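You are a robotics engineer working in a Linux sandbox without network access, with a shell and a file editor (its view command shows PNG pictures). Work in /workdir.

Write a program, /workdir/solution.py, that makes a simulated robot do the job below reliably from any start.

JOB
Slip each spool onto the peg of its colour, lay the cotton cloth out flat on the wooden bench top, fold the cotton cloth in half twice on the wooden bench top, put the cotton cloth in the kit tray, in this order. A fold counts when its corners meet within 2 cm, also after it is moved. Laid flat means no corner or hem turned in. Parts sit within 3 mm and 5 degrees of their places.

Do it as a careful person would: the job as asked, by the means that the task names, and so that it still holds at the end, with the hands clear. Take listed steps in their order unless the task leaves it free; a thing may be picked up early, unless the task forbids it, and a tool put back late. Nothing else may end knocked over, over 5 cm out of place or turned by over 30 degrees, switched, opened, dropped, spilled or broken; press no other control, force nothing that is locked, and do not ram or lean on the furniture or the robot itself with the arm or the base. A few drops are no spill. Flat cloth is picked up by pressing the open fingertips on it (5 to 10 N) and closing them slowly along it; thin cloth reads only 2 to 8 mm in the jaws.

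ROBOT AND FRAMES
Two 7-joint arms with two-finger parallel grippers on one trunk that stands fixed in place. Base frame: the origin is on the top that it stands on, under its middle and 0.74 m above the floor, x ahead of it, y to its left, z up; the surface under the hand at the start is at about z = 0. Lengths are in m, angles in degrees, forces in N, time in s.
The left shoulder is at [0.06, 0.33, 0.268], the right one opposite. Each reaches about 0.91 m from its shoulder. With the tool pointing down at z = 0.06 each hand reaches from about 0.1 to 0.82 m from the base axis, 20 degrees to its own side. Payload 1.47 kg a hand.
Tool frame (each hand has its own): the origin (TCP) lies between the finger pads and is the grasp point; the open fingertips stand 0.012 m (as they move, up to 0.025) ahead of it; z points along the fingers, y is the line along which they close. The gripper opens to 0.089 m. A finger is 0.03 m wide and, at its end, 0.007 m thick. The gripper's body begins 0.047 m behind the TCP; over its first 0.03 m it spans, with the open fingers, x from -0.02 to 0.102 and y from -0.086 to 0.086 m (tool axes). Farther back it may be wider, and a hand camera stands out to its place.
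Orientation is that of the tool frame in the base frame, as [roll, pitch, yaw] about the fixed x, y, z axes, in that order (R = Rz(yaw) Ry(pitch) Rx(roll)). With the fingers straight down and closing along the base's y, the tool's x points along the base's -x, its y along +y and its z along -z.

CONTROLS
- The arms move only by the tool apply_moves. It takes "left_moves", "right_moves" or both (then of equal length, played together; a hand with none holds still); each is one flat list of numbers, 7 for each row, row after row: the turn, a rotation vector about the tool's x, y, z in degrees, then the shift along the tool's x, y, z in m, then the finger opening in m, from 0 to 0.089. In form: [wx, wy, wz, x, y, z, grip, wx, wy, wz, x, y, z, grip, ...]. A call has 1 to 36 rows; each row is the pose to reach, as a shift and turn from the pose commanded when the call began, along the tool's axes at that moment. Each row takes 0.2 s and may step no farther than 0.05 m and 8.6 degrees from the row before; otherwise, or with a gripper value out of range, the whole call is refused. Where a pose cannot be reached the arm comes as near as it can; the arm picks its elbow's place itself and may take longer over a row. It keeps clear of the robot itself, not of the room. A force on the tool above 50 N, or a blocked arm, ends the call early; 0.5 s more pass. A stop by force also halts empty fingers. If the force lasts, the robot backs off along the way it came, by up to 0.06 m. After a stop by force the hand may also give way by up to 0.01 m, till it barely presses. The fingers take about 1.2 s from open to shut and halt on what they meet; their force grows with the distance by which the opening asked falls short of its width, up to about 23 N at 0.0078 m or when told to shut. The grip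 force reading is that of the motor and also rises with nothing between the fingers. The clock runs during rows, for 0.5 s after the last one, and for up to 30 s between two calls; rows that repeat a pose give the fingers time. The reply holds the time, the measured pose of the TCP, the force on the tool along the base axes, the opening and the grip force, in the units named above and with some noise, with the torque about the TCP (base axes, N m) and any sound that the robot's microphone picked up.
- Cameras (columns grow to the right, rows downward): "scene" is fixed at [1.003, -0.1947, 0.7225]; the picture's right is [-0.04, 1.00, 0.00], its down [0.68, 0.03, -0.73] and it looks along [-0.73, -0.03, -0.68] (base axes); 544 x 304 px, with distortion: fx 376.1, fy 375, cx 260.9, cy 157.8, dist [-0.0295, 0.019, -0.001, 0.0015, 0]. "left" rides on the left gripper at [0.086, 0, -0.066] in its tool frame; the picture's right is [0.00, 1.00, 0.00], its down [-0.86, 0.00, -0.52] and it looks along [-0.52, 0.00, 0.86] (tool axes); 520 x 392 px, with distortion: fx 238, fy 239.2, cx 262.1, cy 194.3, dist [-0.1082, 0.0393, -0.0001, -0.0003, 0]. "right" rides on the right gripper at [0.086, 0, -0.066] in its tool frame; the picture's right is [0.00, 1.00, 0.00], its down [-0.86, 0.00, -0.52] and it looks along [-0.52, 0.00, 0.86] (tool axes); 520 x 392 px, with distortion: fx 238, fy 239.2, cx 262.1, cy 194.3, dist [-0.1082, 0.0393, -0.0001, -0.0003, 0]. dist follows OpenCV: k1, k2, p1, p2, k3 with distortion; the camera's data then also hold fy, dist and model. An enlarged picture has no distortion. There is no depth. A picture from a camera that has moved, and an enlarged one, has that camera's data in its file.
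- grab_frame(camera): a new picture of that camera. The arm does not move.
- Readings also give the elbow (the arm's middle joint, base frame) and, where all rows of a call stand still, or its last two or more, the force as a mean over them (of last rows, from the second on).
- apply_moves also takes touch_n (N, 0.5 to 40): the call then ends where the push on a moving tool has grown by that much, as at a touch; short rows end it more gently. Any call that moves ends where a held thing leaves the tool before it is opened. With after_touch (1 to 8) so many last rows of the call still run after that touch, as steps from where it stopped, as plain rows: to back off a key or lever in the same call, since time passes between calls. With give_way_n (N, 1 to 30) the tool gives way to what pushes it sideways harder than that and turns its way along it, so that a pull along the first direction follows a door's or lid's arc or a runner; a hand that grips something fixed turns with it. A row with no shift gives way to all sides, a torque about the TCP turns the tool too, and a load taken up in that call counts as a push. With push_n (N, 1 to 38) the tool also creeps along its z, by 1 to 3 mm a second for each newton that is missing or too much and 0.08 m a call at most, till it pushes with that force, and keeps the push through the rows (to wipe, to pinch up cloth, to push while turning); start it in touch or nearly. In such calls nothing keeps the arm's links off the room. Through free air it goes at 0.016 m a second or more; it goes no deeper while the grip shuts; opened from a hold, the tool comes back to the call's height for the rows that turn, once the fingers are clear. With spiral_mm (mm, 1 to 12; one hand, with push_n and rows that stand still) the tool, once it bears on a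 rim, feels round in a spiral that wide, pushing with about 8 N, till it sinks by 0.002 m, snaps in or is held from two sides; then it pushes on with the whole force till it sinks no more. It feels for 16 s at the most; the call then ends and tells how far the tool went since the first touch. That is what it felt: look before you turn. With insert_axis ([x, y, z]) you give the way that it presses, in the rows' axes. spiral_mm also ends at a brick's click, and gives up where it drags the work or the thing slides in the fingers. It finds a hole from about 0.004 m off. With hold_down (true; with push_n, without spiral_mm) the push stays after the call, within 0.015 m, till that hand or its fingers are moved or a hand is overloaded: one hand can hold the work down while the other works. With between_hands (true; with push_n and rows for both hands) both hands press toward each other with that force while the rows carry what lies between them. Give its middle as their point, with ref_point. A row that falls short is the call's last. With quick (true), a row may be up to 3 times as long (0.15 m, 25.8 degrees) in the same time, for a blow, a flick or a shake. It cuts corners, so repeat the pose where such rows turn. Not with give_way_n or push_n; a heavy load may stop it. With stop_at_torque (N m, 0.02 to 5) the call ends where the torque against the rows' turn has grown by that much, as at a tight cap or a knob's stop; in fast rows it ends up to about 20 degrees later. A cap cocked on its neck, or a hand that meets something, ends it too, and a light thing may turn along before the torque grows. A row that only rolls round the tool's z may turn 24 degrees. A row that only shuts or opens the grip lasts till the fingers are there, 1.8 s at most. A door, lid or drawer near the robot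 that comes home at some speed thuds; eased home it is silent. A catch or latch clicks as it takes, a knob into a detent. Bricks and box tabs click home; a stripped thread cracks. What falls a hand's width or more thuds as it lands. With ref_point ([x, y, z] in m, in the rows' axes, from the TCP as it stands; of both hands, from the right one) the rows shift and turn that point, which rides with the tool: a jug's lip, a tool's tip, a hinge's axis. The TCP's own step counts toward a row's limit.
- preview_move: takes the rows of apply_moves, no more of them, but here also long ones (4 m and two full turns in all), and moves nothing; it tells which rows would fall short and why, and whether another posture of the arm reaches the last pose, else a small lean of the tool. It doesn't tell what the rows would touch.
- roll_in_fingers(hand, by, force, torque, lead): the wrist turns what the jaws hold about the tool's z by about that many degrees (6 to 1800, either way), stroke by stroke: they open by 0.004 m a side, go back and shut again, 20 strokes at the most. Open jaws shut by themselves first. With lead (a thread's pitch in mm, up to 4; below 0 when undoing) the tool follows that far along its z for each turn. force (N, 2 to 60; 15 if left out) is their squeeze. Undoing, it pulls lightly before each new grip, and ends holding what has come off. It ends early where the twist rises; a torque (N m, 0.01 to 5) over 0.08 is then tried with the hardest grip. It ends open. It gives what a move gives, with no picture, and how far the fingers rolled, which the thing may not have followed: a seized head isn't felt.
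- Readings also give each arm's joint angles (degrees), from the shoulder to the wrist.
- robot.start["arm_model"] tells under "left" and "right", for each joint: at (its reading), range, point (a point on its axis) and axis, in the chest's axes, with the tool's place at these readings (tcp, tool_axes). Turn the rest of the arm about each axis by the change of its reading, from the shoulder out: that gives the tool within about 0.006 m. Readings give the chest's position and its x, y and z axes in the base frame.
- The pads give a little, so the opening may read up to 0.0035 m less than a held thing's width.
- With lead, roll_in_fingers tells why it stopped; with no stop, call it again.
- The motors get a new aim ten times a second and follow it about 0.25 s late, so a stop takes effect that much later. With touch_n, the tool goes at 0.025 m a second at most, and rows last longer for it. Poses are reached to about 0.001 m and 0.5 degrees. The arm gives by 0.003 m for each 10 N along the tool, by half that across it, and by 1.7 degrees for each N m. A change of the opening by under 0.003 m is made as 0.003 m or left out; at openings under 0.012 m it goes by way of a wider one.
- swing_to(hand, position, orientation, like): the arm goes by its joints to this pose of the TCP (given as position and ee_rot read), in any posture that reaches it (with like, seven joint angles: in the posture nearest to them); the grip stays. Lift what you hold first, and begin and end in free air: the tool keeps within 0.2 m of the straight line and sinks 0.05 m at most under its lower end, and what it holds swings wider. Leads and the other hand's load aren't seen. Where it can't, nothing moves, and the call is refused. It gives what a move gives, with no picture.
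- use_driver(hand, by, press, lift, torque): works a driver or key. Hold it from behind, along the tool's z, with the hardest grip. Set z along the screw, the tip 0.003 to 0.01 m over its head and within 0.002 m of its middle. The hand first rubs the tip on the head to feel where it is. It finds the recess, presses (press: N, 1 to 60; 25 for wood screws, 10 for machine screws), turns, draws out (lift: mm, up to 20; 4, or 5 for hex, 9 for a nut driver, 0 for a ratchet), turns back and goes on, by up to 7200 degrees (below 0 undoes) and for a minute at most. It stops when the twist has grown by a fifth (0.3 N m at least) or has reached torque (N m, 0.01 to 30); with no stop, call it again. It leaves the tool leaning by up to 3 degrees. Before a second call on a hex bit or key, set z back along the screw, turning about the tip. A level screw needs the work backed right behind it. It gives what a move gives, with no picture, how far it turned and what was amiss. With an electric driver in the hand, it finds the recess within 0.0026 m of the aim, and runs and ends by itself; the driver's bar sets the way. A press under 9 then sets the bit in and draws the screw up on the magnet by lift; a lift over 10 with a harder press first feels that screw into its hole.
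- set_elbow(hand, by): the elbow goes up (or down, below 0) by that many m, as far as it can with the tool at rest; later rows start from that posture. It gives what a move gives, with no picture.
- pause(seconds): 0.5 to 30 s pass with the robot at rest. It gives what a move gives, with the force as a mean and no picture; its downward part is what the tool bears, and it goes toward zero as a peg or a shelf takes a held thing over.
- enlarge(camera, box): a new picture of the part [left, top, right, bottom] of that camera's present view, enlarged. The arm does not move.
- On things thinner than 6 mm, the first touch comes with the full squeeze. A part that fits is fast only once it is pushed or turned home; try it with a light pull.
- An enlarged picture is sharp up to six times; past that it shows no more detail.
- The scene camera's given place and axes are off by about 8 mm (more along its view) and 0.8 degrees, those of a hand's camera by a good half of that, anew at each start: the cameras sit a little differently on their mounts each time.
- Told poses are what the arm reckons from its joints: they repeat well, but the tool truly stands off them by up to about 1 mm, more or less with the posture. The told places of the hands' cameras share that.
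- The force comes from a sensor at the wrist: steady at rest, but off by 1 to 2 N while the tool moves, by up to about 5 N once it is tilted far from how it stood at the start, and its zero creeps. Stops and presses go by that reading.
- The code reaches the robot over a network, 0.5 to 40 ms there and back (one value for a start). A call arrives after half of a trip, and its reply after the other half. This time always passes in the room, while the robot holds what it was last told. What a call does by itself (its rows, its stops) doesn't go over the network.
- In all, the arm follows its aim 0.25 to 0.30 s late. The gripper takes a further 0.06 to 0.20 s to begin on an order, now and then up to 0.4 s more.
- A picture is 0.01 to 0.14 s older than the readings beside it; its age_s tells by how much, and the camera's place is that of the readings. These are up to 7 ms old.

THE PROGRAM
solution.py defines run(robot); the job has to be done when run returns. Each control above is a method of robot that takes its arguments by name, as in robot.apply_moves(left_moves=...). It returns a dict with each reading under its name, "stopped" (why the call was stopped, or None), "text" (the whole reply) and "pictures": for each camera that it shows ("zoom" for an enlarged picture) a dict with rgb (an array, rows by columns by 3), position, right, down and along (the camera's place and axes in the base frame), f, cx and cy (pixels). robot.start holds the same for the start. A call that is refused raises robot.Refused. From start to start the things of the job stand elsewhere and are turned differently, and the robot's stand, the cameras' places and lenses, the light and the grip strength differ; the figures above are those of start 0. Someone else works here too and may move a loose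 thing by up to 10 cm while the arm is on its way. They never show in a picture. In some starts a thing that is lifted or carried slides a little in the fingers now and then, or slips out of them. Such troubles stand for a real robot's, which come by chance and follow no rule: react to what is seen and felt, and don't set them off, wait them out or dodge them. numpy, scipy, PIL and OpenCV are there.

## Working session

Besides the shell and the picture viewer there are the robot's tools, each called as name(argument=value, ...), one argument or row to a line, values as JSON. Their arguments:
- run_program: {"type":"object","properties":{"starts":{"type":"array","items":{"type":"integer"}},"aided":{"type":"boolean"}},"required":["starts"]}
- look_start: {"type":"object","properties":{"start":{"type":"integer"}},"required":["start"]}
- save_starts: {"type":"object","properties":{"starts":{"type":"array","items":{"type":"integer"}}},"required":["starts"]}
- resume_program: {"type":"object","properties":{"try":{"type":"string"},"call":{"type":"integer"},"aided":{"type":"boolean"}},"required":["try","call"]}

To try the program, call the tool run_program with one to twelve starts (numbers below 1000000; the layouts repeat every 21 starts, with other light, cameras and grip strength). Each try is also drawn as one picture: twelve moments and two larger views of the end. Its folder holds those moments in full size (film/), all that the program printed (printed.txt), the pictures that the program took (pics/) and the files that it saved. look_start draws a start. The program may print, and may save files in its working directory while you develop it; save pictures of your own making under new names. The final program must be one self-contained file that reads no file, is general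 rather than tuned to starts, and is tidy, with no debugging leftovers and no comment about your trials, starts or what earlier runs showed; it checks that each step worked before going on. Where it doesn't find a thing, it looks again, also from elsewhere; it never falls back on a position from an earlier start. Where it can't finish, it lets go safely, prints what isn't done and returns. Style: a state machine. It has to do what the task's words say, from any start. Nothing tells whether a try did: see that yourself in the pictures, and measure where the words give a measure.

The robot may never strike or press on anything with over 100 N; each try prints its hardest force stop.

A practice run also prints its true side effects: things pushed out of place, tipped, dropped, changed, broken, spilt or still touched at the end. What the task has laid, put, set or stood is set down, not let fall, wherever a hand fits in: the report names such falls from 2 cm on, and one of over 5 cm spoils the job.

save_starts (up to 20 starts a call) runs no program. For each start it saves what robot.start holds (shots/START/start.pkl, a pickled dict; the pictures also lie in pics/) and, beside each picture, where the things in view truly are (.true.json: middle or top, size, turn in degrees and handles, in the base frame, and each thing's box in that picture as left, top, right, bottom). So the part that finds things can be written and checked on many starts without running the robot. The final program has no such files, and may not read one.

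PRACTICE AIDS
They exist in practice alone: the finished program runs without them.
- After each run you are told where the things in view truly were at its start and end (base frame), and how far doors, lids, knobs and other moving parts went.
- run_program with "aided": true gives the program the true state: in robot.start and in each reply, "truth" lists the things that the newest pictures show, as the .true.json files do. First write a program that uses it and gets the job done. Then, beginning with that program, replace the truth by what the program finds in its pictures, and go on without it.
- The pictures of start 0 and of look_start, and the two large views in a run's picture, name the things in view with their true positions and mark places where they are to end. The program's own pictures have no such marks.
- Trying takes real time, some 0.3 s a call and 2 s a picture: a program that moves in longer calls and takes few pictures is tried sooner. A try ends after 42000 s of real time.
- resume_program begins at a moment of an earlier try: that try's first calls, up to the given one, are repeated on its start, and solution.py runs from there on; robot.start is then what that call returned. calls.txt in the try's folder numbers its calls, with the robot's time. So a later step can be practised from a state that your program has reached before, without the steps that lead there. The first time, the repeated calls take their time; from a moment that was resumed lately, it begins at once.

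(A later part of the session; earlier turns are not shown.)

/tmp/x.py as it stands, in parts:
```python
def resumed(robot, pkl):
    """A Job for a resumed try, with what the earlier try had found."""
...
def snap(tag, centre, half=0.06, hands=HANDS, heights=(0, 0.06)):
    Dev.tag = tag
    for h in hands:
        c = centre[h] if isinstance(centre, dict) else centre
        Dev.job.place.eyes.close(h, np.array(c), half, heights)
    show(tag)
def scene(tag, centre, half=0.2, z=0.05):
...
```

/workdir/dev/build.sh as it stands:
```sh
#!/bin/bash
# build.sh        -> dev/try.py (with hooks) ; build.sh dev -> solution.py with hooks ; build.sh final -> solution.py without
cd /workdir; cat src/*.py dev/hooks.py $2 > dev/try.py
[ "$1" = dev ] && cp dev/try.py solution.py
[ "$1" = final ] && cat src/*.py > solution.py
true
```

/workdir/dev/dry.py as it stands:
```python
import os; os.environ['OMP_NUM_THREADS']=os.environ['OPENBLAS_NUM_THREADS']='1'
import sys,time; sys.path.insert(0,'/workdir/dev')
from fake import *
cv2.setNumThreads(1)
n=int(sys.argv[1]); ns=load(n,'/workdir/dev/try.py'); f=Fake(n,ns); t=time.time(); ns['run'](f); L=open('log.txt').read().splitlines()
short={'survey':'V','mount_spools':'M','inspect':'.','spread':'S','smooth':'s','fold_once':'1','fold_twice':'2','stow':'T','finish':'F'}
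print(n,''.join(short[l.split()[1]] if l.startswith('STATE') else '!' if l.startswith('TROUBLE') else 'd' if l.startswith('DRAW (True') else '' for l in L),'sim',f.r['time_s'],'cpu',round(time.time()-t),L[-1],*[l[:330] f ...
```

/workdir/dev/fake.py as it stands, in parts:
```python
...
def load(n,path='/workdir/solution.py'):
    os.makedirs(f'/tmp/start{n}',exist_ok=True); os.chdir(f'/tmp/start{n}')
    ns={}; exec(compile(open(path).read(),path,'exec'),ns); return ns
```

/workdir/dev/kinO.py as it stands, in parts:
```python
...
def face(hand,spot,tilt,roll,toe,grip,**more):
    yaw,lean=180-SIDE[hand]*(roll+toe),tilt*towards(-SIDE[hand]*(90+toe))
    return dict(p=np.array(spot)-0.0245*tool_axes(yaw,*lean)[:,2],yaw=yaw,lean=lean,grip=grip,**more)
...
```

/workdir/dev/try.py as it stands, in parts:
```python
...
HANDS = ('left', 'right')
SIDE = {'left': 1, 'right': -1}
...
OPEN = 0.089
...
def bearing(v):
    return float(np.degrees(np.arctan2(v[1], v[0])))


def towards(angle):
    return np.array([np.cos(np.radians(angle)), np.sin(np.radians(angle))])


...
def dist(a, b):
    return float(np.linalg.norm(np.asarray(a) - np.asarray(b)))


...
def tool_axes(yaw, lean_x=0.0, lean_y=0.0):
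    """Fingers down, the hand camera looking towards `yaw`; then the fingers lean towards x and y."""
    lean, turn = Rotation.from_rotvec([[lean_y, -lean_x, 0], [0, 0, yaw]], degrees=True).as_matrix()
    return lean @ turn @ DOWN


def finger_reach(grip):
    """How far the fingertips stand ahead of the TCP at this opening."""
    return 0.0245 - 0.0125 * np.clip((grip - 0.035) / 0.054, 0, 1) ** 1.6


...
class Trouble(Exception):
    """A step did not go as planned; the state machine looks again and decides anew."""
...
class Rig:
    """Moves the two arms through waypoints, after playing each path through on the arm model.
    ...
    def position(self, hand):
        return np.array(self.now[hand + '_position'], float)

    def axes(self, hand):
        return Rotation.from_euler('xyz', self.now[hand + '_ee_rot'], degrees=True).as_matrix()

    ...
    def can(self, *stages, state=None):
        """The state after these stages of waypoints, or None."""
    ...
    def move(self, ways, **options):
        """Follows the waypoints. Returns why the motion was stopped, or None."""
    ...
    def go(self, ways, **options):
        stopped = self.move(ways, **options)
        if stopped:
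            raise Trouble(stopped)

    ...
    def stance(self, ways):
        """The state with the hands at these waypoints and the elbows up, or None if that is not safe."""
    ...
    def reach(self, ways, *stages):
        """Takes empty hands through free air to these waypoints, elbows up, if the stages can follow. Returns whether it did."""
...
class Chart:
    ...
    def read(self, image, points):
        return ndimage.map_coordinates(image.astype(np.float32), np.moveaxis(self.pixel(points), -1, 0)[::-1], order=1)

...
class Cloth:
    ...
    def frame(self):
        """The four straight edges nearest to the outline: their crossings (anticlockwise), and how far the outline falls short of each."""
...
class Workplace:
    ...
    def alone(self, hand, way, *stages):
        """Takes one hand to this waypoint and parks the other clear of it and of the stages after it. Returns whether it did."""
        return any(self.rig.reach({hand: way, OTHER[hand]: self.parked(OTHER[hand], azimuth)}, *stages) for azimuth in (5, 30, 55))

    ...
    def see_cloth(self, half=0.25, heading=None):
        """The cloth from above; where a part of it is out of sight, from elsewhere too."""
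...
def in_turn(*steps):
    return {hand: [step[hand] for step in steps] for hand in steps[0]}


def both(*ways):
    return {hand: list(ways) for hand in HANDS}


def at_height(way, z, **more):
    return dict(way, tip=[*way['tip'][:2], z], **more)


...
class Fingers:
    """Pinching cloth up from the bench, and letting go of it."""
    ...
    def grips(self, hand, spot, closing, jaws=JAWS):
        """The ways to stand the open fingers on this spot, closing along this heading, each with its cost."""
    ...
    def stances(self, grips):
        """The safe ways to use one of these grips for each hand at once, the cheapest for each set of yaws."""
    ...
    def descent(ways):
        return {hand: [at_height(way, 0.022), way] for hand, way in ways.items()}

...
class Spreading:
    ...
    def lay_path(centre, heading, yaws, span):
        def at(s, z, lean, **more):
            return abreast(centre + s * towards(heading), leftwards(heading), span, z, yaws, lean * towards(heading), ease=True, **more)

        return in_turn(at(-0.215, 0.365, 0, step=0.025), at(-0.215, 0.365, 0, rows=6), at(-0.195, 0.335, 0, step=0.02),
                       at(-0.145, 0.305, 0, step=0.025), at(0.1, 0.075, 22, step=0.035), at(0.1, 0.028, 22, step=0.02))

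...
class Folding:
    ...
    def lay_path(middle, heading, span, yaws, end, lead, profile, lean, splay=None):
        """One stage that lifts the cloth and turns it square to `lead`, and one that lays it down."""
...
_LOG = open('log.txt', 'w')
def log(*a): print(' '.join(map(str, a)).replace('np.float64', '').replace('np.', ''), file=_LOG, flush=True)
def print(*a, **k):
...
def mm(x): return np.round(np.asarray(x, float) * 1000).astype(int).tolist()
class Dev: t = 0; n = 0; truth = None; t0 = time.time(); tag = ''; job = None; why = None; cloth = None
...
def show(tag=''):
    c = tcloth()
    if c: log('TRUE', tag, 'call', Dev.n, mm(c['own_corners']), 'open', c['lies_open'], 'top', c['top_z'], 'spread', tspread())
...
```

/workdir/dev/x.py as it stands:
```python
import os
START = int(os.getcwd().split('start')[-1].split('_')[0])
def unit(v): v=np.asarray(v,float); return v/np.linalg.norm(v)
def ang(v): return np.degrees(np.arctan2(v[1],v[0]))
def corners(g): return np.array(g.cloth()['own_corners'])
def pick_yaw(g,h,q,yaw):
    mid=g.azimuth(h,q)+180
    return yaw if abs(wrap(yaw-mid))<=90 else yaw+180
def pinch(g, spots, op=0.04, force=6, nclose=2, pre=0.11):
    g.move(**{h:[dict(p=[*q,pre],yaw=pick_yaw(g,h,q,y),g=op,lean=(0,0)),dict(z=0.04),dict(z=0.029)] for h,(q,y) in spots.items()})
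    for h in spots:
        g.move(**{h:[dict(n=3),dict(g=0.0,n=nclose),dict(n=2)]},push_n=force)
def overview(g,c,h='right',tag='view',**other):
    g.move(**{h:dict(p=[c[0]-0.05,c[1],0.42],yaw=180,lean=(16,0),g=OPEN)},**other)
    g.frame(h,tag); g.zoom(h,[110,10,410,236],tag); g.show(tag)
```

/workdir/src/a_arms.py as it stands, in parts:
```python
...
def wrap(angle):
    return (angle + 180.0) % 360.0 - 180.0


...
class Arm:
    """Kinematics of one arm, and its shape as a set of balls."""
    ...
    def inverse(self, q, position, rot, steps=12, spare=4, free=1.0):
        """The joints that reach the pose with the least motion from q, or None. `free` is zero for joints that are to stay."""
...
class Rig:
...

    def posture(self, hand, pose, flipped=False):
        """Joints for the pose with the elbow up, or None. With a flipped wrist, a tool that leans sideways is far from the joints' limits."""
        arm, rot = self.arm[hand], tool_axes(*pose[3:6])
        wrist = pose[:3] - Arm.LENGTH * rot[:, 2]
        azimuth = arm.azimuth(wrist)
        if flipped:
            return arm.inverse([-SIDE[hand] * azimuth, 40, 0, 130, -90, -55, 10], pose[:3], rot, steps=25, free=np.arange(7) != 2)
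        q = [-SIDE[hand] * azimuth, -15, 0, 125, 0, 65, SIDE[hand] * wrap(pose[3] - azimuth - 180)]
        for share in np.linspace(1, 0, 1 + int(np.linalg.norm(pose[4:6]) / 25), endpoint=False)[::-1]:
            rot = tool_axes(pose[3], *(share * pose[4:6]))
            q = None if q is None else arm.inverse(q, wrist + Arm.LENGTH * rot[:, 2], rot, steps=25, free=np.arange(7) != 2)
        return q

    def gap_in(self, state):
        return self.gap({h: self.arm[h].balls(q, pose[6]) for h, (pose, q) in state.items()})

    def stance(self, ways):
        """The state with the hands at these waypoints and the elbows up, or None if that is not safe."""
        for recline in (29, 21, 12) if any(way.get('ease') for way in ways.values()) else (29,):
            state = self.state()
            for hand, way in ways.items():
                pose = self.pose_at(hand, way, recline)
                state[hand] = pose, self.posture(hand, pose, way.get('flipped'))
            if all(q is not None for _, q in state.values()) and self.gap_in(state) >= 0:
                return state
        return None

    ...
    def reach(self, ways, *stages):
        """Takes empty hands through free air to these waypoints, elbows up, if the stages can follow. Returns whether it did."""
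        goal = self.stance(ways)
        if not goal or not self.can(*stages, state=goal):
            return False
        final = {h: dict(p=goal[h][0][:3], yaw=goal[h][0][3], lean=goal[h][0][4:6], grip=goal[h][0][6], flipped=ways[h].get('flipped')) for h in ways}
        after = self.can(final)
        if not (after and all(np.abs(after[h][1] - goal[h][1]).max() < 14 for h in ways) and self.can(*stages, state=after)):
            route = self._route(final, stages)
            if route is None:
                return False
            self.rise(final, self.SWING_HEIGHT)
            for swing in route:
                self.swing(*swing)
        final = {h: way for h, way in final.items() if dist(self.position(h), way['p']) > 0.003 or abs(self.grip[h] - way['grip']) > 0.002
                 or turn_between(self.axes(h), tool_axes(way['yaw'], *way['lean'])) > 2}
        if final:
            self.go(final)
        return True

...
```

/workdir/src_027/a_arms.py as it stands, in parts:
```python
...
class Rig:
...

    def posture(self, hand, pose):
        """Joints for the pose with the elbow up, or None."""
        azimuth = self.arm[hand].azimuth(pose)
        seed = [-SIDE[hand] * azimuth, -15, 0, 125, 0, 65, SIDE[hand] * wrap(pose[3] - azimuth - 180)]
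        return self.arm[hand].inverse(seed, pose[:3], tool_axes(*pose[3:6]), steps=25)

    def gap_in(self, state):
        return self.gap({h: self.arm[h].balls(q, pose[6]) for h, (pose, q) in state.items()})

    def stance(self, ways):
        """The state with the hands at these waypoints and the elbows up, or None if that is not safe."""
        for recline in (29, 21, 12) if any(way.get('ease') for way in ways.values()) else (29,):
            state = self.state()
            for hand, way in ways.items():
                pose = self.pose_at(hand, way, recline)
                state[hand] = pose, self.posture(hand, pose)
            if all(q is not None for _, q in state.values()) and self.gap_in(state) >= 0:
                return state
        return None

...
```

```bash
cd /workdir; sed -i 's/yaw,lean=180-SIDE/yaw,lean=-SIDE/; s/for j5,j6,j7 in (.*/for j5,j6,j7 in ((70,55,130),):/' dev/kinO.py; python3 dev/kinO.py 2>&1 | sed 's/np.float64//g' | cut -c1-230
```

```text
0.62 0 55 left [7, 54, 0, 85, 64, 65, 137] -> [11, 4, 14, 161, 102, 44, -72]
0.62 0 55 right [7, 54, 0, 85, 64, 65, 137] -> [11, 4, 14, 161, 102, 44, -72]
0.62 0 50 left [9, 48, 0, 94, 68, 55, 139] -> [20, 0, 14, 160, 99, 32, -59]
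0.62 0 50 right [9, 48, 0, 94, 68, 55, 139] -> [20, 0, 14, 160, 99, 32, -59]
0.62 -0.06 55 left [12, 55, 0, 82, 67, 62, 140] -> [21, 8, 16, 155, 113, 40, -71]
0.62 -0.06 55 right [0, 53, 0, 85, 60, 69, 135] -> [0, 2, 10, 165, 89, 49, -72]
0.62 -0.06 50 left [15, 50, 0, 91, 71, 51, 142] -> [28, 6, 17, 153, 108, 27, -58]
0.62 -0.06 50 right [3, 47, 0, 95, 64, 58, 137] -> [11, -5, 10, 166, 88, 38, -60]
0.62 -0.12 55 left [18, 58, 0, 77, 70, 59, 143] -> [30, 14, 16, 147, 121, 35, -71]
0.62 -0.12 55 right [-6, 54, 0, 84, 56, 73, 133] -> [-12, 1, 7, 165, 74, 52, -73]
0.62 -0.12 50 left [21, 53, 0, 85, 73, 48, 146] -> [35, 12, 17, 144, 113, 22, -57]
0.62 -0.12 50 right [-4, 47, 0, 94, 60, 62, 135] -> [0, -7, 6, 168, 74, 43, -62]
0.62 -0.2 55 left [25, 64, 0, 67, 71, 56, 150] -> [41, 21, 15, 135, 127, 29, -69]
0.62 -0.2 55 right [-14, 56, 0, 79, 51, 79, 132] -> [-22, 18, 5, 118, 49, 76, 65] FAIL 0.5 ('gap', (-0.009), 'arms', (0.491), [5, 5])
0.62 -0.2 50 left [28, 59, 0, 75, 73, 45, 154] -> [43, 21, 18, 131, 114, 15, -53]
0.62 -0.2 50 right [-12, 49, 0, 91, 54, 67, 134] -> [-18, 12, 4, 124, 48, 68, 70] FAIL 0.5 ('gap', (-0.005), 'arms', (0.483), [5, 5])
0.62 -0.28 55 left [31, 75, 0, 49, 68, 54, 161] -> [49, 30, 14, 120, 129, 22, -65]
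0.62 -0.28 55 right [-21, 62, 0, 69, 46, 86, 132] -> [-31, 23, 6, 111, 42, 82, 62] FAIL 0.5 ('gap', (-0.009), 'arms', (0.513), [4, 2])
0.62 -0.28 50 left [34, 68, 0, 59, 68, 43, 165] -> [41, 33, 28, 116, 109, 4, -47]
0.62 -0.28 50 right [-20, 53, 0, 83, 49, 74, 133] -> [-28, 16, 5, 117, 42, 74, 67] FAIL 0.5 ('gap', (-0.02), 'arms', (0.498), [5, 4])
0.57 0 55 left [8, 46, 0, 99, 68, 62, 131] -> [17, -2, 14, 169, 110, 45, -74]
0.57 0 55 right [8, 46, 0, 99, 68, 62, 131] -> [17, -2, 14, 169, 110, 45, -74]
0.57 0 50 left [11, 41, 0, 106, 73, 52, 133] -> [28, -7, 15, 168, 109, 32, -61]
0.57 0 50 right [11, 41, 0, 106, 73, 52, 133] -> [28, -7, 15, 168, 109, 32, -61]
0.57 -0.06 55 left [14, 48, 0, 96, 72, 59, 133] -> [27, 4, 17, 162, 123, 40, -75]
0.57 -0.06 55 right [1, 46, 0, 99, 63, 66, 129] -> [6, -5, 8, 173, 94, 49, -74]
0.57 -0.06 50 left [17, 43, 0, 103, 76, 49, 136] -> [35, 1, 17, 159, 119, 26, -62]
0.57 -0.06 50 right [4, 40, 0, 107, 68, 55, 131] -> [20, -13, 8, 174, 94, 37, -60]
0.57 -0.12 55 left [20, 50, 0, 92, 75, 56, 137] -> [37, 10, 16, 153, 131, 35, -75]
0.57 -0.12 55 right [-6, 46, 0, 98, 58, 69, 127] -> [-8, -6, 1, 174, 74, 52, -75]
0.57 -0.12 50 left [24, 45, 0, 98, 79, 46, 140] -> [44, 8, 16, 149, 125, 21, -62]
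0.57 -0.12 50 right [-3, 40, 0, 107, 63, 59, 129] -> [2, -19, 0, 171, 63, 48, -28] FAIL 1.0 ('IK', 'right', [0.247, -0.205, 0.034], [0.0, 0.64, -0.77], [5.0, -18.0, -0.0, 176.0, 70.0, 43.0, -49.0])
0.57 -0.2 55 left [28, 55, 0, 83, 77, 52, 143] -> [50, 18, 12, 140, 137, 29, -74]
0.57 -0.2 55 right [-14, 48, 0, 94, 52, 75, 126] -> [-23, 11, 4, 129, 49, 75, 61] FAIL 0.5 ('gap', (-0.012), 'arms', (0.481), [5, 5])
0.57 -0.2 50 left [31, 51, 0, 89, 80, 42, 146] -> [55, 18, 12, 135, 127, 15, -59]
0.57 -0.2 50 right [-13, 42, 0, 104, 56, 64, 128] -> [-17, 16, 2, 126, 51, 65, 87] FAIL 0.375 ('gap', (-0.006), 'arms', (0.482), [5, 5])
0.57 -0.28 55 left [34, 63, 0, 69, 76, 49, 151] -> [61, 27, 6, 125, 139, 24, -69]
0.57 -0.28 55 right [-22, 53, 0, 86, 46, 81, 126] -> [-29, 27, 4, 112, 43, 80, 81] FAIL 0.375 ('gap', (-0.01), 'arms', (0.513), [4, 2])
0.57 -0.28 50 left [38, 59, 0, 75, 77, 38, 156] -> [60, 28, 13, 119, 122, 9, -50]
0.57 -0.28 50 right [-21, 45, 0, 97, 49, 70, 127] -> [-27, 20, 3, 119, 44, 71, 84] FAIL 0.375 ('gap', (-0.012), 'arms', (0.505), [5, 4])
```

```bash
cd /workdir; ls dev; grep -n -i -A32 "def carry\|def stow\|def to_tray" dev/e15.py | cut -c1-220 | head -70
```

```text
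a_arms_old.txt
b_sight_old.txt
build.sh
dry.py
dryall.sh
e1.py
e10.py
e11.py
e12.py
e13.py
e14.py
e15.py
e16.py
e17.py
e18.py
e19.py
e2.py
e20.py
e21.py
e22.py
e23.py
e24.py
e3.py
e4.py
e5.py
e6.py
e7.py
e8.py
e9.py
fake.py
fake_old.py
geo.py
hang.py
hang1.py
hooks.py
hooks_old.py
kin.py
kinO.py
lay.py
lays.py
lib0.py
lib12.py
m1.png
m2.png
mont.py
notch.py
off.py
offs.py
resume.py
search2.py
search3.py
sheet.py
spr.py
sum.py
t1.py
t2.py
t3.py
t4.py
t5.py
t_cal.py
tags.py
top.py
trace.py
try.py
v.png
v1.png
vis.py
why.py
world.py
x.py
zc.py
```

```bash
cd /workdir; cut -c1-240 dev/e15.py | tail -48
```

```text
        lay2(g,m0,ph0,centre+t*0.0875,105,t,w,0.155,-20,flip={'left':0,'right':180},splay=0,slope=0.3)
        g.move({h:[dict(grip=0.02),dict(by=[*(t*0.035),0.008],rows=3),dict(z=0.12,lean=(0,0),ease=True)] for h in HANDS})
        d=towards(105); expect(g,[[*(centre-t*0.0875+d*0.175*k),0] for k in (1,-1,-1,1)])
        show('fold1'); c=tcorners(); log('SPREAD fold1',round(1000*max(sorted(dist(a,b) for i,a in enumerate(c) for b in c[:i])[:2])))
        A=V<6; D=(0.025,0.035,0.045)[V%3]; op2=(0.045,0.055)[V//3%2] if A else 0.074; log('VAR','A' if A else 'B',D*A,op2)
        c=tcorners()[:,:2]; order=np.argsort(-c@d); e=unit(c[order[:2]].mean(0)-c[order[2:]].mean(0)); n=-perp(e); hem=c.mean(0); ph=bearing(n); fl={'left':0,'right':180}; sp=13
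        g.go({h:dict(x,p=[0.46,-0.08+SIDE[h]*0.17,0.2]) for h,x in duo(hem,ph,0.14,0.2,grip=op2,ease=True,flip=fl).items()})
        for h in HANDS: g.level(h)
        if A:
            q=hem+n*0.018; c0=tcorners()
            g.go({'right':[dict(tip=[*q,0.05],lean=(0,0)),dict(tip=[*q,0.009])]})
            g.move({'right':[dict(rows=5),dict(by=[*(n*D),0],step=0.008),dict(rows=1)]},push_n=4)
            g.move({'right':[dict(by=[0,0,0.02]),dict(by=[*(-n*0.04),0.02])]}); frame(g,'right','tent')
            dd=(tcorners()-c0)[:,:2]; log('TENT',(dd@e*1000).round().tolist(),(dd@n*1000).round().tolist(),tcloth()['top_z'])
            hem=hem+n*0.42*D
        qc=hem+n*(0.175-0.017); qh=hem+n*0.016; m0=(qc+qh)/2; w=dist(qc,qh); c0=tcorners()
        g.go(chain(duo(m0,ph,w+0.03,0.10,splay=sp+3,flip=fl),duo(m0,ph,w,0.024,key='tip',splay=sp,flip=fl),duo(m0,ph,w,0.008,key='tip',splay=sp,flip=fl)))
        g.move({h:[dict(rows=6),dict(grip=0.0)] for h in HANDS},push_n=8)
        for _ in range(2):
            if max(g.width(h) for h in HANDS)>0.018: log('RECLOSE'); g.move({h:[dict(rows=2,grip=g.width(h)*(g.width(h)>0.018)),dict(grip=0.0)] for h in HANDS},push_n=8)
        g.move({h:dict(by=[0,0,0.012],grip=0.0,rows=2) for h in HANDS})
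        dd=(tcorners()-c0)[:,:2]; log('SKIM',(dd@e*1000).round().tolist(),(dd@n*1000).round().tolist(),tcloth()['top_z'])
        for h in HANDS: log('PINCH1',0,0,'w',g.width(h),g.squeeze(h))
        t=towards(110); centre=np.array([0.41,-0.04]); ph2=110
        lay2(g,m0,ph,centre+t*(0.0875-op2/2+0.02),20,t,w-0.001,0.175-op2/2,-20,zf=0.031,splay=sp,slope=slope,flip=fl); spread('down')
        expect(g,[[*(centre-towards(20)*0.0875-t*0.0875),0]]*4); h='left'
        if A:
            g.move({h:[dict(grip=0.025),dict(by=[*(t*0.04),0.008],rows=4),dict(z=0.12,lean=-SIDE[h]*towards(20)*14)] for h in HANDS})
            view2(g,'fold2',centre); spread('fold2')
            C=tcorners()[:,:2].mean(0); mid=np.array(tcloth()['centre'][:2]) if type(robot).__name__!='Fake' else centre
            dg=unit(mid-C); C=C+dg*0.243; n=towards(bearing(dg)-45); t=perp(n)
            op3=(0.05,0.062)[V%2]; zc=0.085; back=0; log('CARRY',op3,zc,C.round(3).tolist())
            q=C-t*0.018-n*(op3/2+0.011); y=pick_yaw(g,h,q,bearing(n))
            g.go({h:[dict(p=[*q,0.10],yaw=y,grip=op3,lean=(0,0),ease=True),dict(tip=[*q,0.035],lean=(0,0))]}); frame(g,h,'pinch3'); g.go({h:dict(tip=[*q,0.014])})
            shut(g,h,8); g.move({h:dict(by=[0,0,0.015],grip=0.0,rows=2)}); log('PINCH1',0,0,'w',g.width(h),g.squeeze(h)); spread('lifted')
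            ln=lambda a:(0,0); lnf=towards(40)*10
        else:
            zc=(0.07,0.12,0.17)[V%3]; back=(0,25)[V//3%2]; log('CARRY',back,zc)
            g.move({'right':[dict(grip=0.025),dict(by=[*(t*0.04),0.008],rows=4),dict(z=0.12,lean=towards(20)*16),dict(by=[-0.02,-0.18,0.06],lean=(0,0))]}); spread('rel')
            dg=towards(65); y=g.pose(h)[3]; ln=lambda a:-towards(a)*back; lnf=-towards(40)*back
        here=g.position(h)[:2]; goal=np.array([0.458,0.30])+towards(52)*(0.10 if A else 0.112); turn=lambda a:y+a-bearing(dg)
        g.go({h:[dict(p=[*(here+dg*0.01),zc],lean=ln(65),step=0.02),dict(p=[0.41,0.20,zc],yaw=turn(80),lean=ln(80),step=0.025),dict(p=[*(goal-towards(40)*0.12),zc*0.6+0.035],yaw=turn(45),lean=ln(45),step=0.025)]}); frame(g,'scene','drag'); 
        g.go({h:[dict(p=[*(goal-towards(40)*0.04),0.065],yaw=turn(35),step=0.02),dict(tip=[*goal,0.012],lean=lnf,step=0.015)]}); spread('down')
        g.move({h:[dict(grip=0.025,rows=2),dict(by=[*(towards(40)*(0.005 if A else 0.015)),0.03],rows=2),dict(z=0.14,lean=(0,0))]})
        g.go({h:dict(p=[0.42,0.29,0.36],yaw=180,lean=(10,0),ease=True,grip=0.06)}); zoom(g,h,[110,10,410,236],'fold3'); spread('carried')
    except Trouble as e:
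        import traceback; log('TROUBLE',e,traceback.format_exc().split('\n')[1])
    log('real',time.time()-Dev.t0)
```

```bash
cd /workdir; cat > dev/e25.py <<'E'


def sideways(hand, spot, grip, tilt=52, roll=0.0, toe=0.0, **more):
    yaw, lean = -SIDE[hand] * (roll + toe), tilt * towards(-SIDE[hand] * (90 + toe))
    return dict(p=spot - finger_reach(0) * tool_axes(yaw, *lean)[:, 2], yaw=yaw, lean=lean, grip=grip, **more)
_posture = Rig.posture
def feel_front(job):
    rig, place = job.rig, job.place
    way = dict(tip=[place.front + 0.04, -0.3, 0.08], yaw=180, lean=(6, 0), grip=0.0)
    down = {'right': at_height(way, -0.015)}
    if not place.alone('right', way, down): raise Trouble('no way to the edge')
    rig.go(down); rig.move({'right': dict(by=[-0.06, 0, 0], step=0.004)}, touch_n=3)
    x = rig.position('right')[0] + (-0.0 - rig.position('right')[2]) * np.tan(np.radians(6)) - 0.015
    log('FRONT', mm(place.front), round(x, 4))
    rig.go({'right': [dict(by=[0.02, 0, 0]), dict(z=0.1)]})
def fold1(job, corners, crease):
    rig, fingers, F = job.rig, job.fingers, job.folding
    middles = (corners + np.roll(corners, 1, axis=0)) / 2
    for right, left in (sorted(max((middles[::2], middles[1::2]), key=lambda e: abs(e[0][k] - e[1][k])), key=lambda e: e[k] * (2 * k - 1)) for k in (0, 1)):
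        across, middle, span = unit(left - right), (left + right) / 2, dist(left, right) - 0.032
        hd = bearing(across) % 360; end = np.array([job.place.front - 0.19, crease]); t = towards(90)
        for ways in fingers.stances({h: fingers.grips(h, middle + SIDE[h] * across * span / 2, hd + 90, 0.045) for h in HANDS}):
            yaws = {h: ways[h]['yaw'] - hd for h in HANDS}
            carry, lay = F.lay_path(middle, hd + 1e-3, span - 0.003, yaws, end, 90 - 1e-3 * 0, F.FIRST, 10)
            off = both(dict(grip=0.02), dict(by=[*(0.035 * t), 0.008], rows=3), dict(z=0.12, lean=(0, 0), ease=True))
            if rig.reach(fingers.hover(ways), fingers.descent(ways), carry, lay, off):
                fingers.pinch(ways, {h: -0.004 * SIDE[h] * across for h in HANDS})
                rig.go(carry); rig.go(lay); rig.move(off); return
            log('NO', hd, yaws, Dev.why)
    raise Trouble('no fold 1')
def ends(job, fake, guess):
    if fake: return guess
    c = job.place.see_cloth(0.24, 0).frame()[0]; c = c[np.argsort(c[:, 0])]
    r = [dict(zip(('right', 'left'), sorted(p, key=lambda x: x[1]))) for p in (c[:2], c[2:])]
    log('ENDS', [{h: mm(x[h]) for h in HANDS} for x in r]); show('ends'); return r
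def run(robot):
    pkl = '/workdir/runs/027_start29/k136_inspect0_right.pkl'; fake = type(robot).__name__ == 'Fake'
    if fake:
        d = pickle.load(open(pkl, 'rb')); robot.r.update(d['r']); robot.start.update(d['r'])
    job = resumed(robot, pkl); rig, place = job.rig, job.place; eyes = place.eyes
    def pic(name, heights=(-0.03, 0.04), half=0.05): snap(name, {h: (rig.position(h) + 0.02 * rig.axes(h)[:, 2])[:2] for h in HANDS}, half, HANDS, heights=heights)
    try:
        feel_front(job); F = place.front = 0.6195; crease = 0.02
        fold1(job, np.array([[193, 121], [191, -233], [548, -240], [546, 110]]) / 1000, crease)
        place.cloth_at = np.array([F - 0.19, crease - 0.089]); Dev.tag = 'half'
        rear, near = ends(job, fake, [dict(left=np.array([x, crease]), right=np.array([x, crease - 0.178])) for x in (F - 0.367, F - 0.012)])
        mid = (near['left'] + near['right']) / 2; s = unit(mid - (rear['left'] + rear['right']) / 2); turn = -bearing(s)
        way = dict(tip=[*(mid - 0.065 * s), 0.011], yaw=180 - turn, grip=OPEN)
        if not place.alone('right', at_height(way, 0.075), Fingers.descent({'right': way})): raise Trouble('no press')
        rig.go(Fingers.descent({'right': way})); shift = F + 0.012 - mid[0]
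        rig.move({'right': [dict(rows=5), dict(by=[shift, 0.065 * np.radians(-turn) * 0, 0], yaw=180, step=0.006), dict(rows=2)]}, push_n=5); scene('slide', [F, mid[1]], 0.1, 0)
        rig.move({'right': [dict(by=[0.012, 0, 0], step=0.006), dict(rows=2)]}, push_n=5); scene('slide', [F, mid[1]], 0.1, 0)
        rig.go({'right': [dict(by=[0, 0, 0.02]), dict(z=0.12)]})
        place.cloth_at += [shift + 0.012, 0]; Dev.tag = 'slid'
        rear, near = ends(job, fake, [{h: x[h] + [shift + 0.012, 0] for h in HANDS} for x in (rear, near)])
        DEEP = 0.022
        at = {h: np.array([F + 0.0175, near[h][1] - SIDE[h] * DEEP, 0.003]) for h in HANDS}
        def pose(dx, dy, z, grip, **more): return {h: sideways(h, at[h] + [dx, SIDE[h] * dy, z], grip, toe=6, **more) for h in HANDS}
        hover = pose(0.03, 0.05, 0.07, 0.07)
        enter = in_turn(pose(0.015, 0.035, -0.008, 0.07), pose(0, 0.03, -0.008, 0.07, step=0.01), pose(0, 0, -0.008, 0.07, step=0.012))
        shut = in_turn(pose(0, 0, 0, 0.03, rows=5), pose(0, 0, 0, 0.0))
        def over(shares):
            ways = []
            for k in shares:
                z = np.interp(k, [0, 0.06, 0.5, 0.56, 0.94, 1], [0.003, 0.02, 0.162, 0.162, 0.04, 0.017])
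                ways.append({h: sideways(h, np.r_[at[h][:2] + k * (rear[h] + [0.009, -SIDE[h] * (DEEP + 0.003)] - at[h][:2]), z], 0.0,
                                         tilt=52 + 12 * np.sin(np.pi * k) - 4 * k, roll=180 * k, toe=6 * (1 - k), step=0.018) for h in HANDS})
            return in_turn(*ways)
        off = {h: [dict(grip=0.012), dict(by=[0, SIDE[h] * 0.035, 0.012], step=0.01), dict(by=[0, SIDE[h] * 0.01, 0.07])] for h in HANDS}
        first, last = [0.06, 0.2, 0.35, 0.5], [0.56, 0.7, 0.82]
        if not rig.reach(hover, enter, shut, over(first + last + [0.94, 1]), off):
            st = rig.stance(hover); log('hover', bool(st), Dev.why)
            for k, g in enumerate((enter, shut, over(first), over(last), over([0.94, 1]), off)):
                st = rig.can(g, state=st); log(k, Dev.why if not st else {h: st[h][1].round().tolist() for h in HANDS})
                if not st: break
            raise Trouble('no fold 2')
        rig.go(enter); pic('enter'); scene('enter', [F, mid[1]], 0.13, 0); rig.move(shut); pic('shut'); scene('shut', [F, mid[1]], 0.13, 0)
        rig.go(over(first)); scene('over1', [F - 0.17, mid[1]], 0.2, 0.08)
        rig.go(over(last)); snap('over2', rear, 0.08); scene('over2', [F - 0.25, mid[1]], 0.2, 0.03)
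        rig.go(over([0.94, 1])); pic('down', (0, 0.04)); rig.move(off)
        Dev.tag = 'done'; place.cloth_at = np.array([F - 0.245, mid[1]])
        if not fake: place.see_cloth(0.17, 0); show('done')
    except Trouble as e:
        log('TROUBLE', e, [f'{x.name}:{x.lineno}' for x in traceback.extract_tb(e.__traceback__)[1:]], Dev.why)
E
cat dev/resume.py dev/e25.py > /tmp/x.py; dev/build.sh dev /tmp/x.py; python3 dev/dry.py 29; cut -c1-220 /tmp/start29/log.txt
```

```text
29 ! sim 284.1 cpu 1 TROUBLE no fold 2 [] ('IK', 'left', [0.682, 0.188, 0.004], [-0.03, -0.3, -0.95], [6.0, -15.0, 0.0, 125.0, 0.0, 65.0, -180.0]) TROUBLE no fold 2 [] ('IK', 'left', [0.682, 0.188, 0.004], [-0.03, -0.3, -0.95], [6.0, -15.0, 0.0, 125.0, 0.0, 65.0, -180.0])
  [3] t=239.6 r swing p=[0.6524, -0.3, 0.16] o=[180, 6, 0] F=[-0.5, -0.3, 0.0] w=0.0888 gf=0.0 j=[3, 23, 0, 100, 0, 51, 3]  
  [4] t=240.5 r p=[0.6524, -0.3, 0.1056] o=[180, 6, 0] F=[-0.5, -0.3, 0.0] w=0.004 gf=22 j=[3, 27, 0, 103, 0, 44, 3]  
  [5] t=241.6 r p=[0.6524, -0.3, 0.0106] o=[180, 6, 0] F=[-0.5, -0.3, 0.0] w=0.004 gf=22 j=[3, 37, 0, 105, -1, 32, 3]  
  [6] t=245.1 r p=[0.5924, -0.3, 0.0106] o=[180, 6, 0] F=[-0.5, -0.3, 0.0] w=0.004 gf=22 j=[3, 29, 0, 120, -1, 26, 4] touch_n=3 
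FRONT 615 0.5763
  [7] t=246.2 r p=[0.6124, -0.3, 0.1] o=[180, 6, 0] F=[-0.5, -0.3, 0.0] w=0.004 gf=22 j=[3, 21, 0, 114, -1, 39, 4]  
  [8] t=247.1 r p=[0.6124, -0.3, 0.16] o=[180, 6, 0] F=[-0.5, -0.3, 0.0] w=0.004 gf=22 j=[3, 16, 0, 110, 0, 48, 3]  
  [9] t=250.6 l swing p=[0.208, -0.0564, 0.16] o=[179, 0, 0] F=[-0.2, 0.0, 0.0] w=0.0888 gf=0.0 j=[69, -5, 0, 135, 0, 51, 68]  
  [10] t=254.1 r swing p=[0.531, -0.0646, 0.16] o=[179, 0, 0] F=[-0.5, -0.3, 0.0] w=0.004 gf=22 j=[29, 17, 0, 107, 0, 56, 31]  
  [11] t=255.0 l p=[0.208, -0.0564, 0.0987] o=[179, 0, 0] F=[-0.2, 0.0, 0.0] w=0.045 gf=0 j=[69, 1, 0, 139, 0, 40, 68]  
  [11] t=255.0 r p=[0.531, -0.0646, 0.0987] o=[179, 0, 0] F=[-0.5, -0.3, 0.0] w=0.045 gf=0 j=[29, 22, 0, 110, 0, 48, 31]  
  [12] t=256.1 l p=[0.208, -0.0564, 0.0317] o=[179, 0, 0] F=[-0.2, 0.0, 0.0] w=0.045 gf=0 j=[69, 11, 0, 141, 0, 28, 68]  
  [12] t=256.1 r p=[0.531, -0.0646, 0.0317] o=[179, 0, 0] F=[-0.5, -0.3, 0.0] w=0.045 gf=0 j=[29, 29, 0, 112, 0, 39, 31]  
  [13] t=257.8 l p=[0.208, -0.0564, 0.0317] o=[179, 0, 0] F=[-0.2, 0.0, 0.0] w=0.004 gf=22 j=[69, 11, 0, 141, 0, 28, 68] push_n=7 
  [13] t=257.8 r p=[0.531, -0.0646, 0.0317] o=[179, 0, 0] F=[-0.5, -0.3, 0.0] w=0.004 gf=22 j=[29, 29, 0, 112, 0, 39, 31] push_n=7 
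  [14] t=258.7 l p=[0.208, -0.0564, 0.0457] o=[179, 0, 0] F=[-0.2, 0.0, 0.0] w=0.004 gf=22 j=[69, 9, 0, 141, 0, 30, 68]  
  [14] t=258.7 r p=[0.531, -0.0646, 0.0457] o=[179, 0, 0] F=[-0.5, -0.3, 0.0] w=0.004 gf=22 j=[29, 28, 0, 112, 0, 40, 31]  
PINCH ({'left': ([208, -56], 179, [-0.0, 0.0]), 'right': ([531, -65], 179, [-0.0, 0.0])}, [(0.004, 22), (0.004, 22)])
  [15] t=261.8 l p=[0.2694, -0.215, 0.21] o=[-180, 0, 0] F=[-0.2, 0.0, 0.0] w=0.004 gf=22 j=[69, 23, 0, 90, 0, 67, 69]  
  [15] t=261.8 r p=[0.5896, -0.215, 0.21] o=[-180, 0, 0] F=[-0.5, -0.3, 0.0] w=0.004 gf=22 j=[18, 15, -6, 102, 2, 64, 11]  
  [16] t=266.5 l p=[0.2694, 0.02, 0.028] o=[-180, 0, -10] F=[-0.2, 0.0, 0.0] w=0.004 gf=22 j=[61, 4, -4, 155, 25, 14, 33]  
  [16] t=266.5 r p=[0.5896, 0.02, 0.028] o=[-180, 0, -10] F=[-0.5, -0.3, 0.0] w=0.004 gf=22 j=[38, 50, -3, 75, -6, 61, 39]  
  [17] t=268.2 l p=[0.2694, 0.055, 0.12] o=[-180, 0, 0] F=[-0.2, 0.0, 0.0] w=0.02 gf=0 j=[56, -14, -3, 151, -1, 43, 54]  
  [17] t=268.2 r p=[0.5896, 0.055, 0.12] o=[-180, 0, 0] F=[-0.5, -0.3, 0.0] w=0.02 gf=0 j=[35, 43, 1, 74, -1, 64, 36]  
  [18] t=268.9 r p=[0.5896, 0.055, 0.16] o=[-180, 0, 0] F=[-0.5, -0.3, 0.0] w=0.02 gf=0 j=[35, 41, 1, 70, -1, 69, 36]  
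  [19] t=269.6 l p=[0.2694, 0.055, 0.16] o=[-180, 0, 0] F=[-0.2, 0.0, 0.0] w=0.02 gf=0 j=[56, -19, -3, 148, -1, 51, 54]  
  [20] t=273.1 r swing p=[0.5425, -0.069, 0.16] o=[-180, 0, 0] F=[-0.5, -0.3, 0.0] w=0.02 gf=0 j=[28, 19, 0, 104, 0, 57, 28]  
  [21] t=276.6 l swing p=[0.4783, 0.3667, 0.27] o=[-175, 0, 0] F=[-0.2, 0.0, 0.0] w=0.02 gf=0 j=[-5, -11, 0, 122, 0, 69, 0]  
  [22] t=277.5 l p=[0.4783, 0.3667, 0.27] o=[-175, 0, 0] F=[-0.2, 0.0, 0.0] w=0.089 gf=0 j=[-5, -11, 0, 122, 0, 69, 0]  
  [22] t=277.5 r p=[0.5425, -0.069, 0.087] o=[-180, 0, 0] F=[-0.5, -0.3, 0.0] w=0.089 gf=0 j=[28, 25, 0, 109, 0, 47, 28]  
  [23] t=278.6 r p=[0.5425, -0.069, 0.023] o=[-180, 0, 0] F=[-0.5, -0.3, 0.0] w=0.089 gf=0 j=[28, 32, 0, 110, 0, 38, 28]  
  [24] t=281.5 r p=[0.5665, -0.069, 0.023] o=[-180, 0, 0] F=[-0.5, -0.3, 0.0] w=0.089 gf=0 j=[27, 35, 0, 104, 0, 41, 27] push_n=5 
  [25] t=283.0 r p=[0.5785, -0.069, 0.023] o=[-180, 0, 0] F=[-0.5, -0.3, 0.0] w=0.089 gf=0 j=[27, 37, 0, 101, 0, 42, 27] push_n=5 
  [26] t=284.1 r p=[0.5785, -0.069, 0.12] o=[-180, 0, 0] F=[-0.5, -0.3, 0.0] w=0.089 gf=0 j=[27, 27, 0, 98, 0, 54, 27]  
hover False ('IK', 'left', [0.682, 0.188, 0.004], [-0.03, -0.3, -0.95], [6.0, -15.0, 0.0, 125.0, 0.0, 65.0, -180.0])
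0 {'left': [8.0, 54.0, 9.0, 85.0, 60.0, 53.0, 144.0], 'right': [5.0, 51.0, -6.0, 88.0, 64.0, 68.0, 134.0]}
1 {'left': [8.0, 53.0, 9.0, 85.0, 60.0, 53.0, 145.0], 'right': [5.0, 50.0, -6.0, 89.0, 64.0, 68.0, 135.0]}
2 {'left': [-8.0, 11.0, 27.0, 130.0, 78.0, 56.0, 47.0], 'right': [-4.0, 7.0, 1.0, 133.0, 67.0, 72.0, 42.0]}
3 {'left': [-3.0, 5.0, 33.0, 149.0, 96.0, 44.0, -25.0], 'right': [-2.0, -1.0, 4.0, 156.0, 74.0, 59.0, -27.0]}
4 {'left': [4.0, 10.0, 37.0, 153.0, 114.0, 33.0, -70.0], 'right': [3.0, -0.0, 8.0, 165.0, 87.0, 47.0, -69.0]}
5 {'left': [-1.0, -20.0, 34.0, 163.0, 92.0, 48.0, -43.0], 'right': [-4.0, -25.0, 1.0, 169.0, 60.0, 59.0, -47.0]}
TROUBLE no fold 2 [] ('IK', 'left', [0.682, 0.188, 0.004], [-0.03, -0.3, -0.95], [6.0, -15.0, 0.0, 125.0, 0.0, 65.0, -180.0])
```

```bash
cd /workdir; python3 - <<'E'
import re
s=open('src/a_arms.py').read()
a=s.index("    def posture(self"); b=s.index("    def gap_in(")
s=s[:a]+'''    def posture(self, hand, pose):
        """Joints for the pose with the elbow up, or None."""
        arm = self.arm[hand]
        wrist = pose[:3] - Arm.LENGTH * tool_axes(*pose[3:6])[:, 2]
        azimuth = arm.azimuth(wrist)
        q = [-SIDE[hand] * azimuth, -15, 0, 125, 0, 65, 0]
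        for share in np.linspace(1, 0, 1 + int(np.linalg.norm(pose[4:6]) / 25), endpoint=False)[::-1]:
            rot = tool_axes(azimuth + 180, *(share * pose[4:6]))
            q = arm.inverse(q, wrist + Arm.LENGTH * rot[:, 2], rot, steps=25, free=np.arange(7) != 2)
            if q is None:
                return None
        q[6] = wrap(q[6] + SIDE[hand] * (pose[3] - azimuth - 180))
        return q if abs(q[6]) < arm.high[6] - 4 else None

'''+s[b:]
s=s.replace("self.posture(hand, pose, way.get('flipped'))","self.posture(hand, pose)").replace(", flipped=ways[h].get('flipped')","")
open('src/a_arms.py','w').write(s)
E
cat dev/resume.py dev/e25.py > /tmp/x.py; dev/build.sh dev /tmp/x.py; python3 dev/dry.py 29; cut -c1-220 /tmp/start29/log.txt | tail -32
```

```text
29  sim 302.4 cpu 4   [41] t=302.4 r p=[0.2975, -0.1962, 0.1154] o=[-180, 0, 48] F=[-0.5, -0.3, 0.0] w=0.012 gf=0 j=[-4, -25, 0, 169, 60, 59, -47]  
  [14] t=258.7 r p=[0.531, -0.0646, 0.0457] o=[179, 0, 0] F=[-0.5, -0.3, 0.0] w=0.004 gf=22 j=[29, 28, 0, 112, 0, 40, 31]  
PINCH ({'left': ([208, -56], 179, [-0.0, 0.0]), 'right': ([531, -65], 179, [-0.0, 0.0])}, [(0.004, 22), (0.004, 22)])
  [15] t=261.8 l p=[0.2694, -0.215, 0.21] o=[-180, 0, 0] F=[-0.2, 0.0, 0.0] w=0.004 gf=22 j=[69, 23, 0, 90, 0, 67, 69]  
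  [15] t=261.8 r p=[0.5896, -0.215, 0.21] o=[-180, 0, 0] F=[-0.5, -0.3, 0.0] w=0.004 gf=22 j=[18, 15, -6, 102, 2, 64, 11]  
  [16] t=266.5 l p=[0.2694, 0.02, 0.028] o=[-180, 0, -10] F=[-0.2, 0.0, 0.0] w=0.004 gf=22 j=[61, 4, -4, 155, 25, 14, 33]  
  [16] t=266.5 r p=[0.5896, 0.02, 0.028] o=[-180, 0, -10] F=[-0.5, -0.3, 0.0] w=0.004 gf=22 j=[38, 50, -3, 75, -6, 61, 39]  
  [17] t=268.2 l p=[0.2694, 0.055, 0.12] o=[-180, 0, 0] F=[-0.2, 0.0, 0.0] w=0.02 gf=0 j=[56, -14, -3, 151, -1, 43, 54]  
  [17] t=268.2 r p=[0.5896, 0.055, 0.12] o=[-180, 0, 0] F=[-0.5, -0.3, 0.0] w=0.02 gf=0 j=[35, 43, 1, 74, -1, 64, 36]  
  [18] t=268.9 r p=[0.5896, 0.055, 0.16] o=[-180, 0, 0] F=[-0.5, -0.3, 0.0] w=0.02 gf=0 j=[35, 41, 1, 70, -1, 69, 36]  
  [19] t=269.6 l p=[0.2694, 0.055, 0.16] o=[-180, 0, 0] F=[-0.2, 0.0, 0.0] w=0.02 gf=0 j=[56, -19, -3, 148, -1, 51, 54]  
  [20] t=273.1 r swing p=[0.5425, -0.069, 0.16] o=[-180, 0, 0] F=[-0.5, -0.3, 0.0] w=0.02 gf=0 j=[28, 19, 0, 104, 0, 57, 28]  
  [21] t=276.6 l swing p=[0.4783, 0.3667, 0.27] o=[-175, 0, 0] F=[-0.2, 0.0, 0.0] w=0.02 gf=0 j=[-5, -11, 0, 122, 0, 69, 0]  
  [22] t=277.5 l p=[0.4783, 0.3667, 0.27] o=[-175, 0, 0] F=[-0.2, 0.0, 0.0] w=0.089 gf=0 j=[-5, -11, 0, 122, 0, 69, 0]  
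  [22] t=277.5 r p=[0.5425, -0.069, 0.087] o=[-180, 0, 0] F=[-0.5, -0.3, 0.0] w=0.089 gf=0 j=[28, 25, 0, 109, 0, 47, 28]  
  [23] t=278.6 r p=[0.5425, -0.069, 0.023] o=[-180, 0, 0] F=[-0.5, -0.3, 0.0] w=0.089 gf=0 j=[28, 32, 0, 110, 0, 38, 28]  
  [24] t=281.5 r p=[0.5665, -0.069, 0.023] o=[-180, 0, 0] F=[-0.5, -0.3, 0.0] w=0.089 gf=0 j=[27, 35, 0, 104, 0, 41, 27] push_n=5 
  [25] t=283.0 r p=[0.5785, -0.069, 0.023] o=[-180, 0, 0] F=[-0.5, -0.3, 0.0] w=0.089 gf=0 j=[27, 37, 0, 101, 0, 42, 27] push_n=5 
  [26] t=284.1 r p=[0.5785, -0.069, 0.12] o=[-180, 0, 0] F=[-0.5, -0.3, 0.0] w=0.089 gf=0 j=[27, 27, 0, 98, 0, 54, 27]  
  [27] t=289.4 l p=[0.669, 0.0672, 0.0881] o=[-6, -5, -52] F=[-0.2, 0.0, 0.0] w=0.07 gf=0 j=[5, 48, 6, 81, 56, 63, 150]  
  [27] t=289.4 r p=[0.669, -0.2052, 0.0881] o=[6, -5, 52] F=[-0.5, -0.3, 0.0] w=0.07 gf=0 j=[2, 48, -9, 80, 59, 78, 141]  
  [28] t=291.3 l p=[0.639, 0.0172, 0.0101] o=[-6, -5, -52] F=[-0.2, 0.0, 0.0] w=0.07 gf=0 j=[9, 54, 9, 85, 61, 53, 144]  
  [28] t=291.3 r p=[0.639, -0.1552, 0.0101] o=[6, -5, 52] F=[-0.5, -0.3, 0.0] w=0.07 gf=0 j=[6, 51, -7, 88, 64, 68, 134]  
  [31] t=293.0 l p=[0.639, 0.0172, 0.0181] o=[-6, -5, -52] F=[-0.2, 0.0, 0.0] w=0.004 gf=22 j=[9, 53, 9, 85, 60, 54, 145]  
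  [31] t=293.0 r p=[0.639, -0.1552, 0.0181] o=[6, -5, 52] F=[-0.5, -0.3, 0.0] w=0.004 gf=22 j=[6, 50, -7, 89, 64, 69, 135]  
  [34] t=296.3 l p=[0.4684, 0.0181, 0.1735] o=[-93, -3, -62] F=[-0.2, 0.0, 0.0] w=0.004 gf=22 j=[-6, 11, 25, 130, 79, 56, 47]  
  [34] t=296.3 r p=[0.4684, -0.1561, 0.1735] o=[93, -3, 62] F=[-0.5, -0.3, 0.0] w=0.004 gf=22 j=[-2, 7, -1, 133, 67, 73, 42]  
  [35] t=298.8 l p=[0.359, 0.0156, 0.0925] o=[-149, -1, -55] F=[-0.2, 0.0, 0.0] w=0.004 gf=22 j=[-1, 5, 31, 149, 96, 44, -25]  
  [35] t=298.8 r p=[0.359, -0.1536, 0.0925] o=[149, -1, 55] F=[-0.5, -0.3, 0.0] w=0.004 gf=22 j=[0, -1, 2, 156, 74, 59, -27]  
  [38] t=300.5 l p=[0.2975, 0.0132, 0.0334] o=[-180, 0, -48] F=[-0.2, 0.0, 0.0] w=0.004 gf=22 j=[6, 10, 35, 153, 114, 33, -70]  
  [38] t=300.5 r p=[0.2975, -0.1512, 0.0334] o=[-180, 0, 48] F=[-0.5, -0.3, 0.0] w=0.004 gf=22 j=[5, 0, 7, 165, 87, 47, -69]  
  [41] t=302.4 l p=[0.2975, 0.0582, 0.1154] o=[-180, 0, -48] F=[-0.2, 0.0, 0.0] w=0.012 gf=0 j=[2, -19, 31, 163, 92, 48, -43]  
  [41] t=302.4 r p=[0.2975, -0.1962, 0.1154] o=[-180, 0, 48] F=[-0.5, -0.3, 0.0] w=0.012 gf=0 j=[-4, -25, 0, 169, 60, 59, -47]  
```

resume_program(
  try="027_start29",
  call=136,
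  aided=true,
)

```text
start 29: the program ran to its end; ended at 333 s after 59 calls; force stops 0; side effects: none; picture: runs/032_start29/film.png
truly, at the start (base frame, m): twine spool middle [0.391, 0.236, 0.027], turned 159.0 degrees; twine spool middle [0.418, 0.333, 0.027], turned 159.0 degrees; twine spool middle [0.274, 0.293, 0.027], turned 159.0 degrees; twine spool middle [0.333, 0.377, 0.027], turned 159.0 degrees; cotton cloth middle [0.264, -0.358, 0.026], its own corners [[0.221, -0.457, 0.001], [0.3, -0.385, 0.001], [0.396, -0.385, 0.001], [0.187, -0.276, 0.001]], 27% lying open; wooden bench top top [0.217, 0.18, 0.0], turned 90.0 degrees; kit tray top [0.356, 0.313, 0.006], turned -22.0 degrees; kit tray middle [0.368, 0.342, 0.025], turned -22.0 degrees
truly, at the end (base frame, m): twine spool middle [0.332, 0.492, 0.027], turned -155.0 degrees; twine spool middle [0.387, 0.469, 0.027], turned -179.0 degrees; twine spool middle [0.443, 0.448, 0.027], turned -176.0 degrees; twine spool middle [0.499, 0.425, 0.027], turned 162.0 degrees; cotton cloth middle [0.372, -0.063, 0.003], its own corners [[0.286, -0.148, 0.001], [0.289, -0.147, 0.002], [0.287, -0.147, 0.003], [0.291, -0.144, 0.004]], 26% lying open; wooden bench top top [0.217, 0.18, 0.0], turned 90.0 degrees; kit tray top [0.356, 0.312, 0.006], turned -22.0 degrees; kit tray middle [0.368, 0.341, 0.025], turned -22.0 degrees
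```

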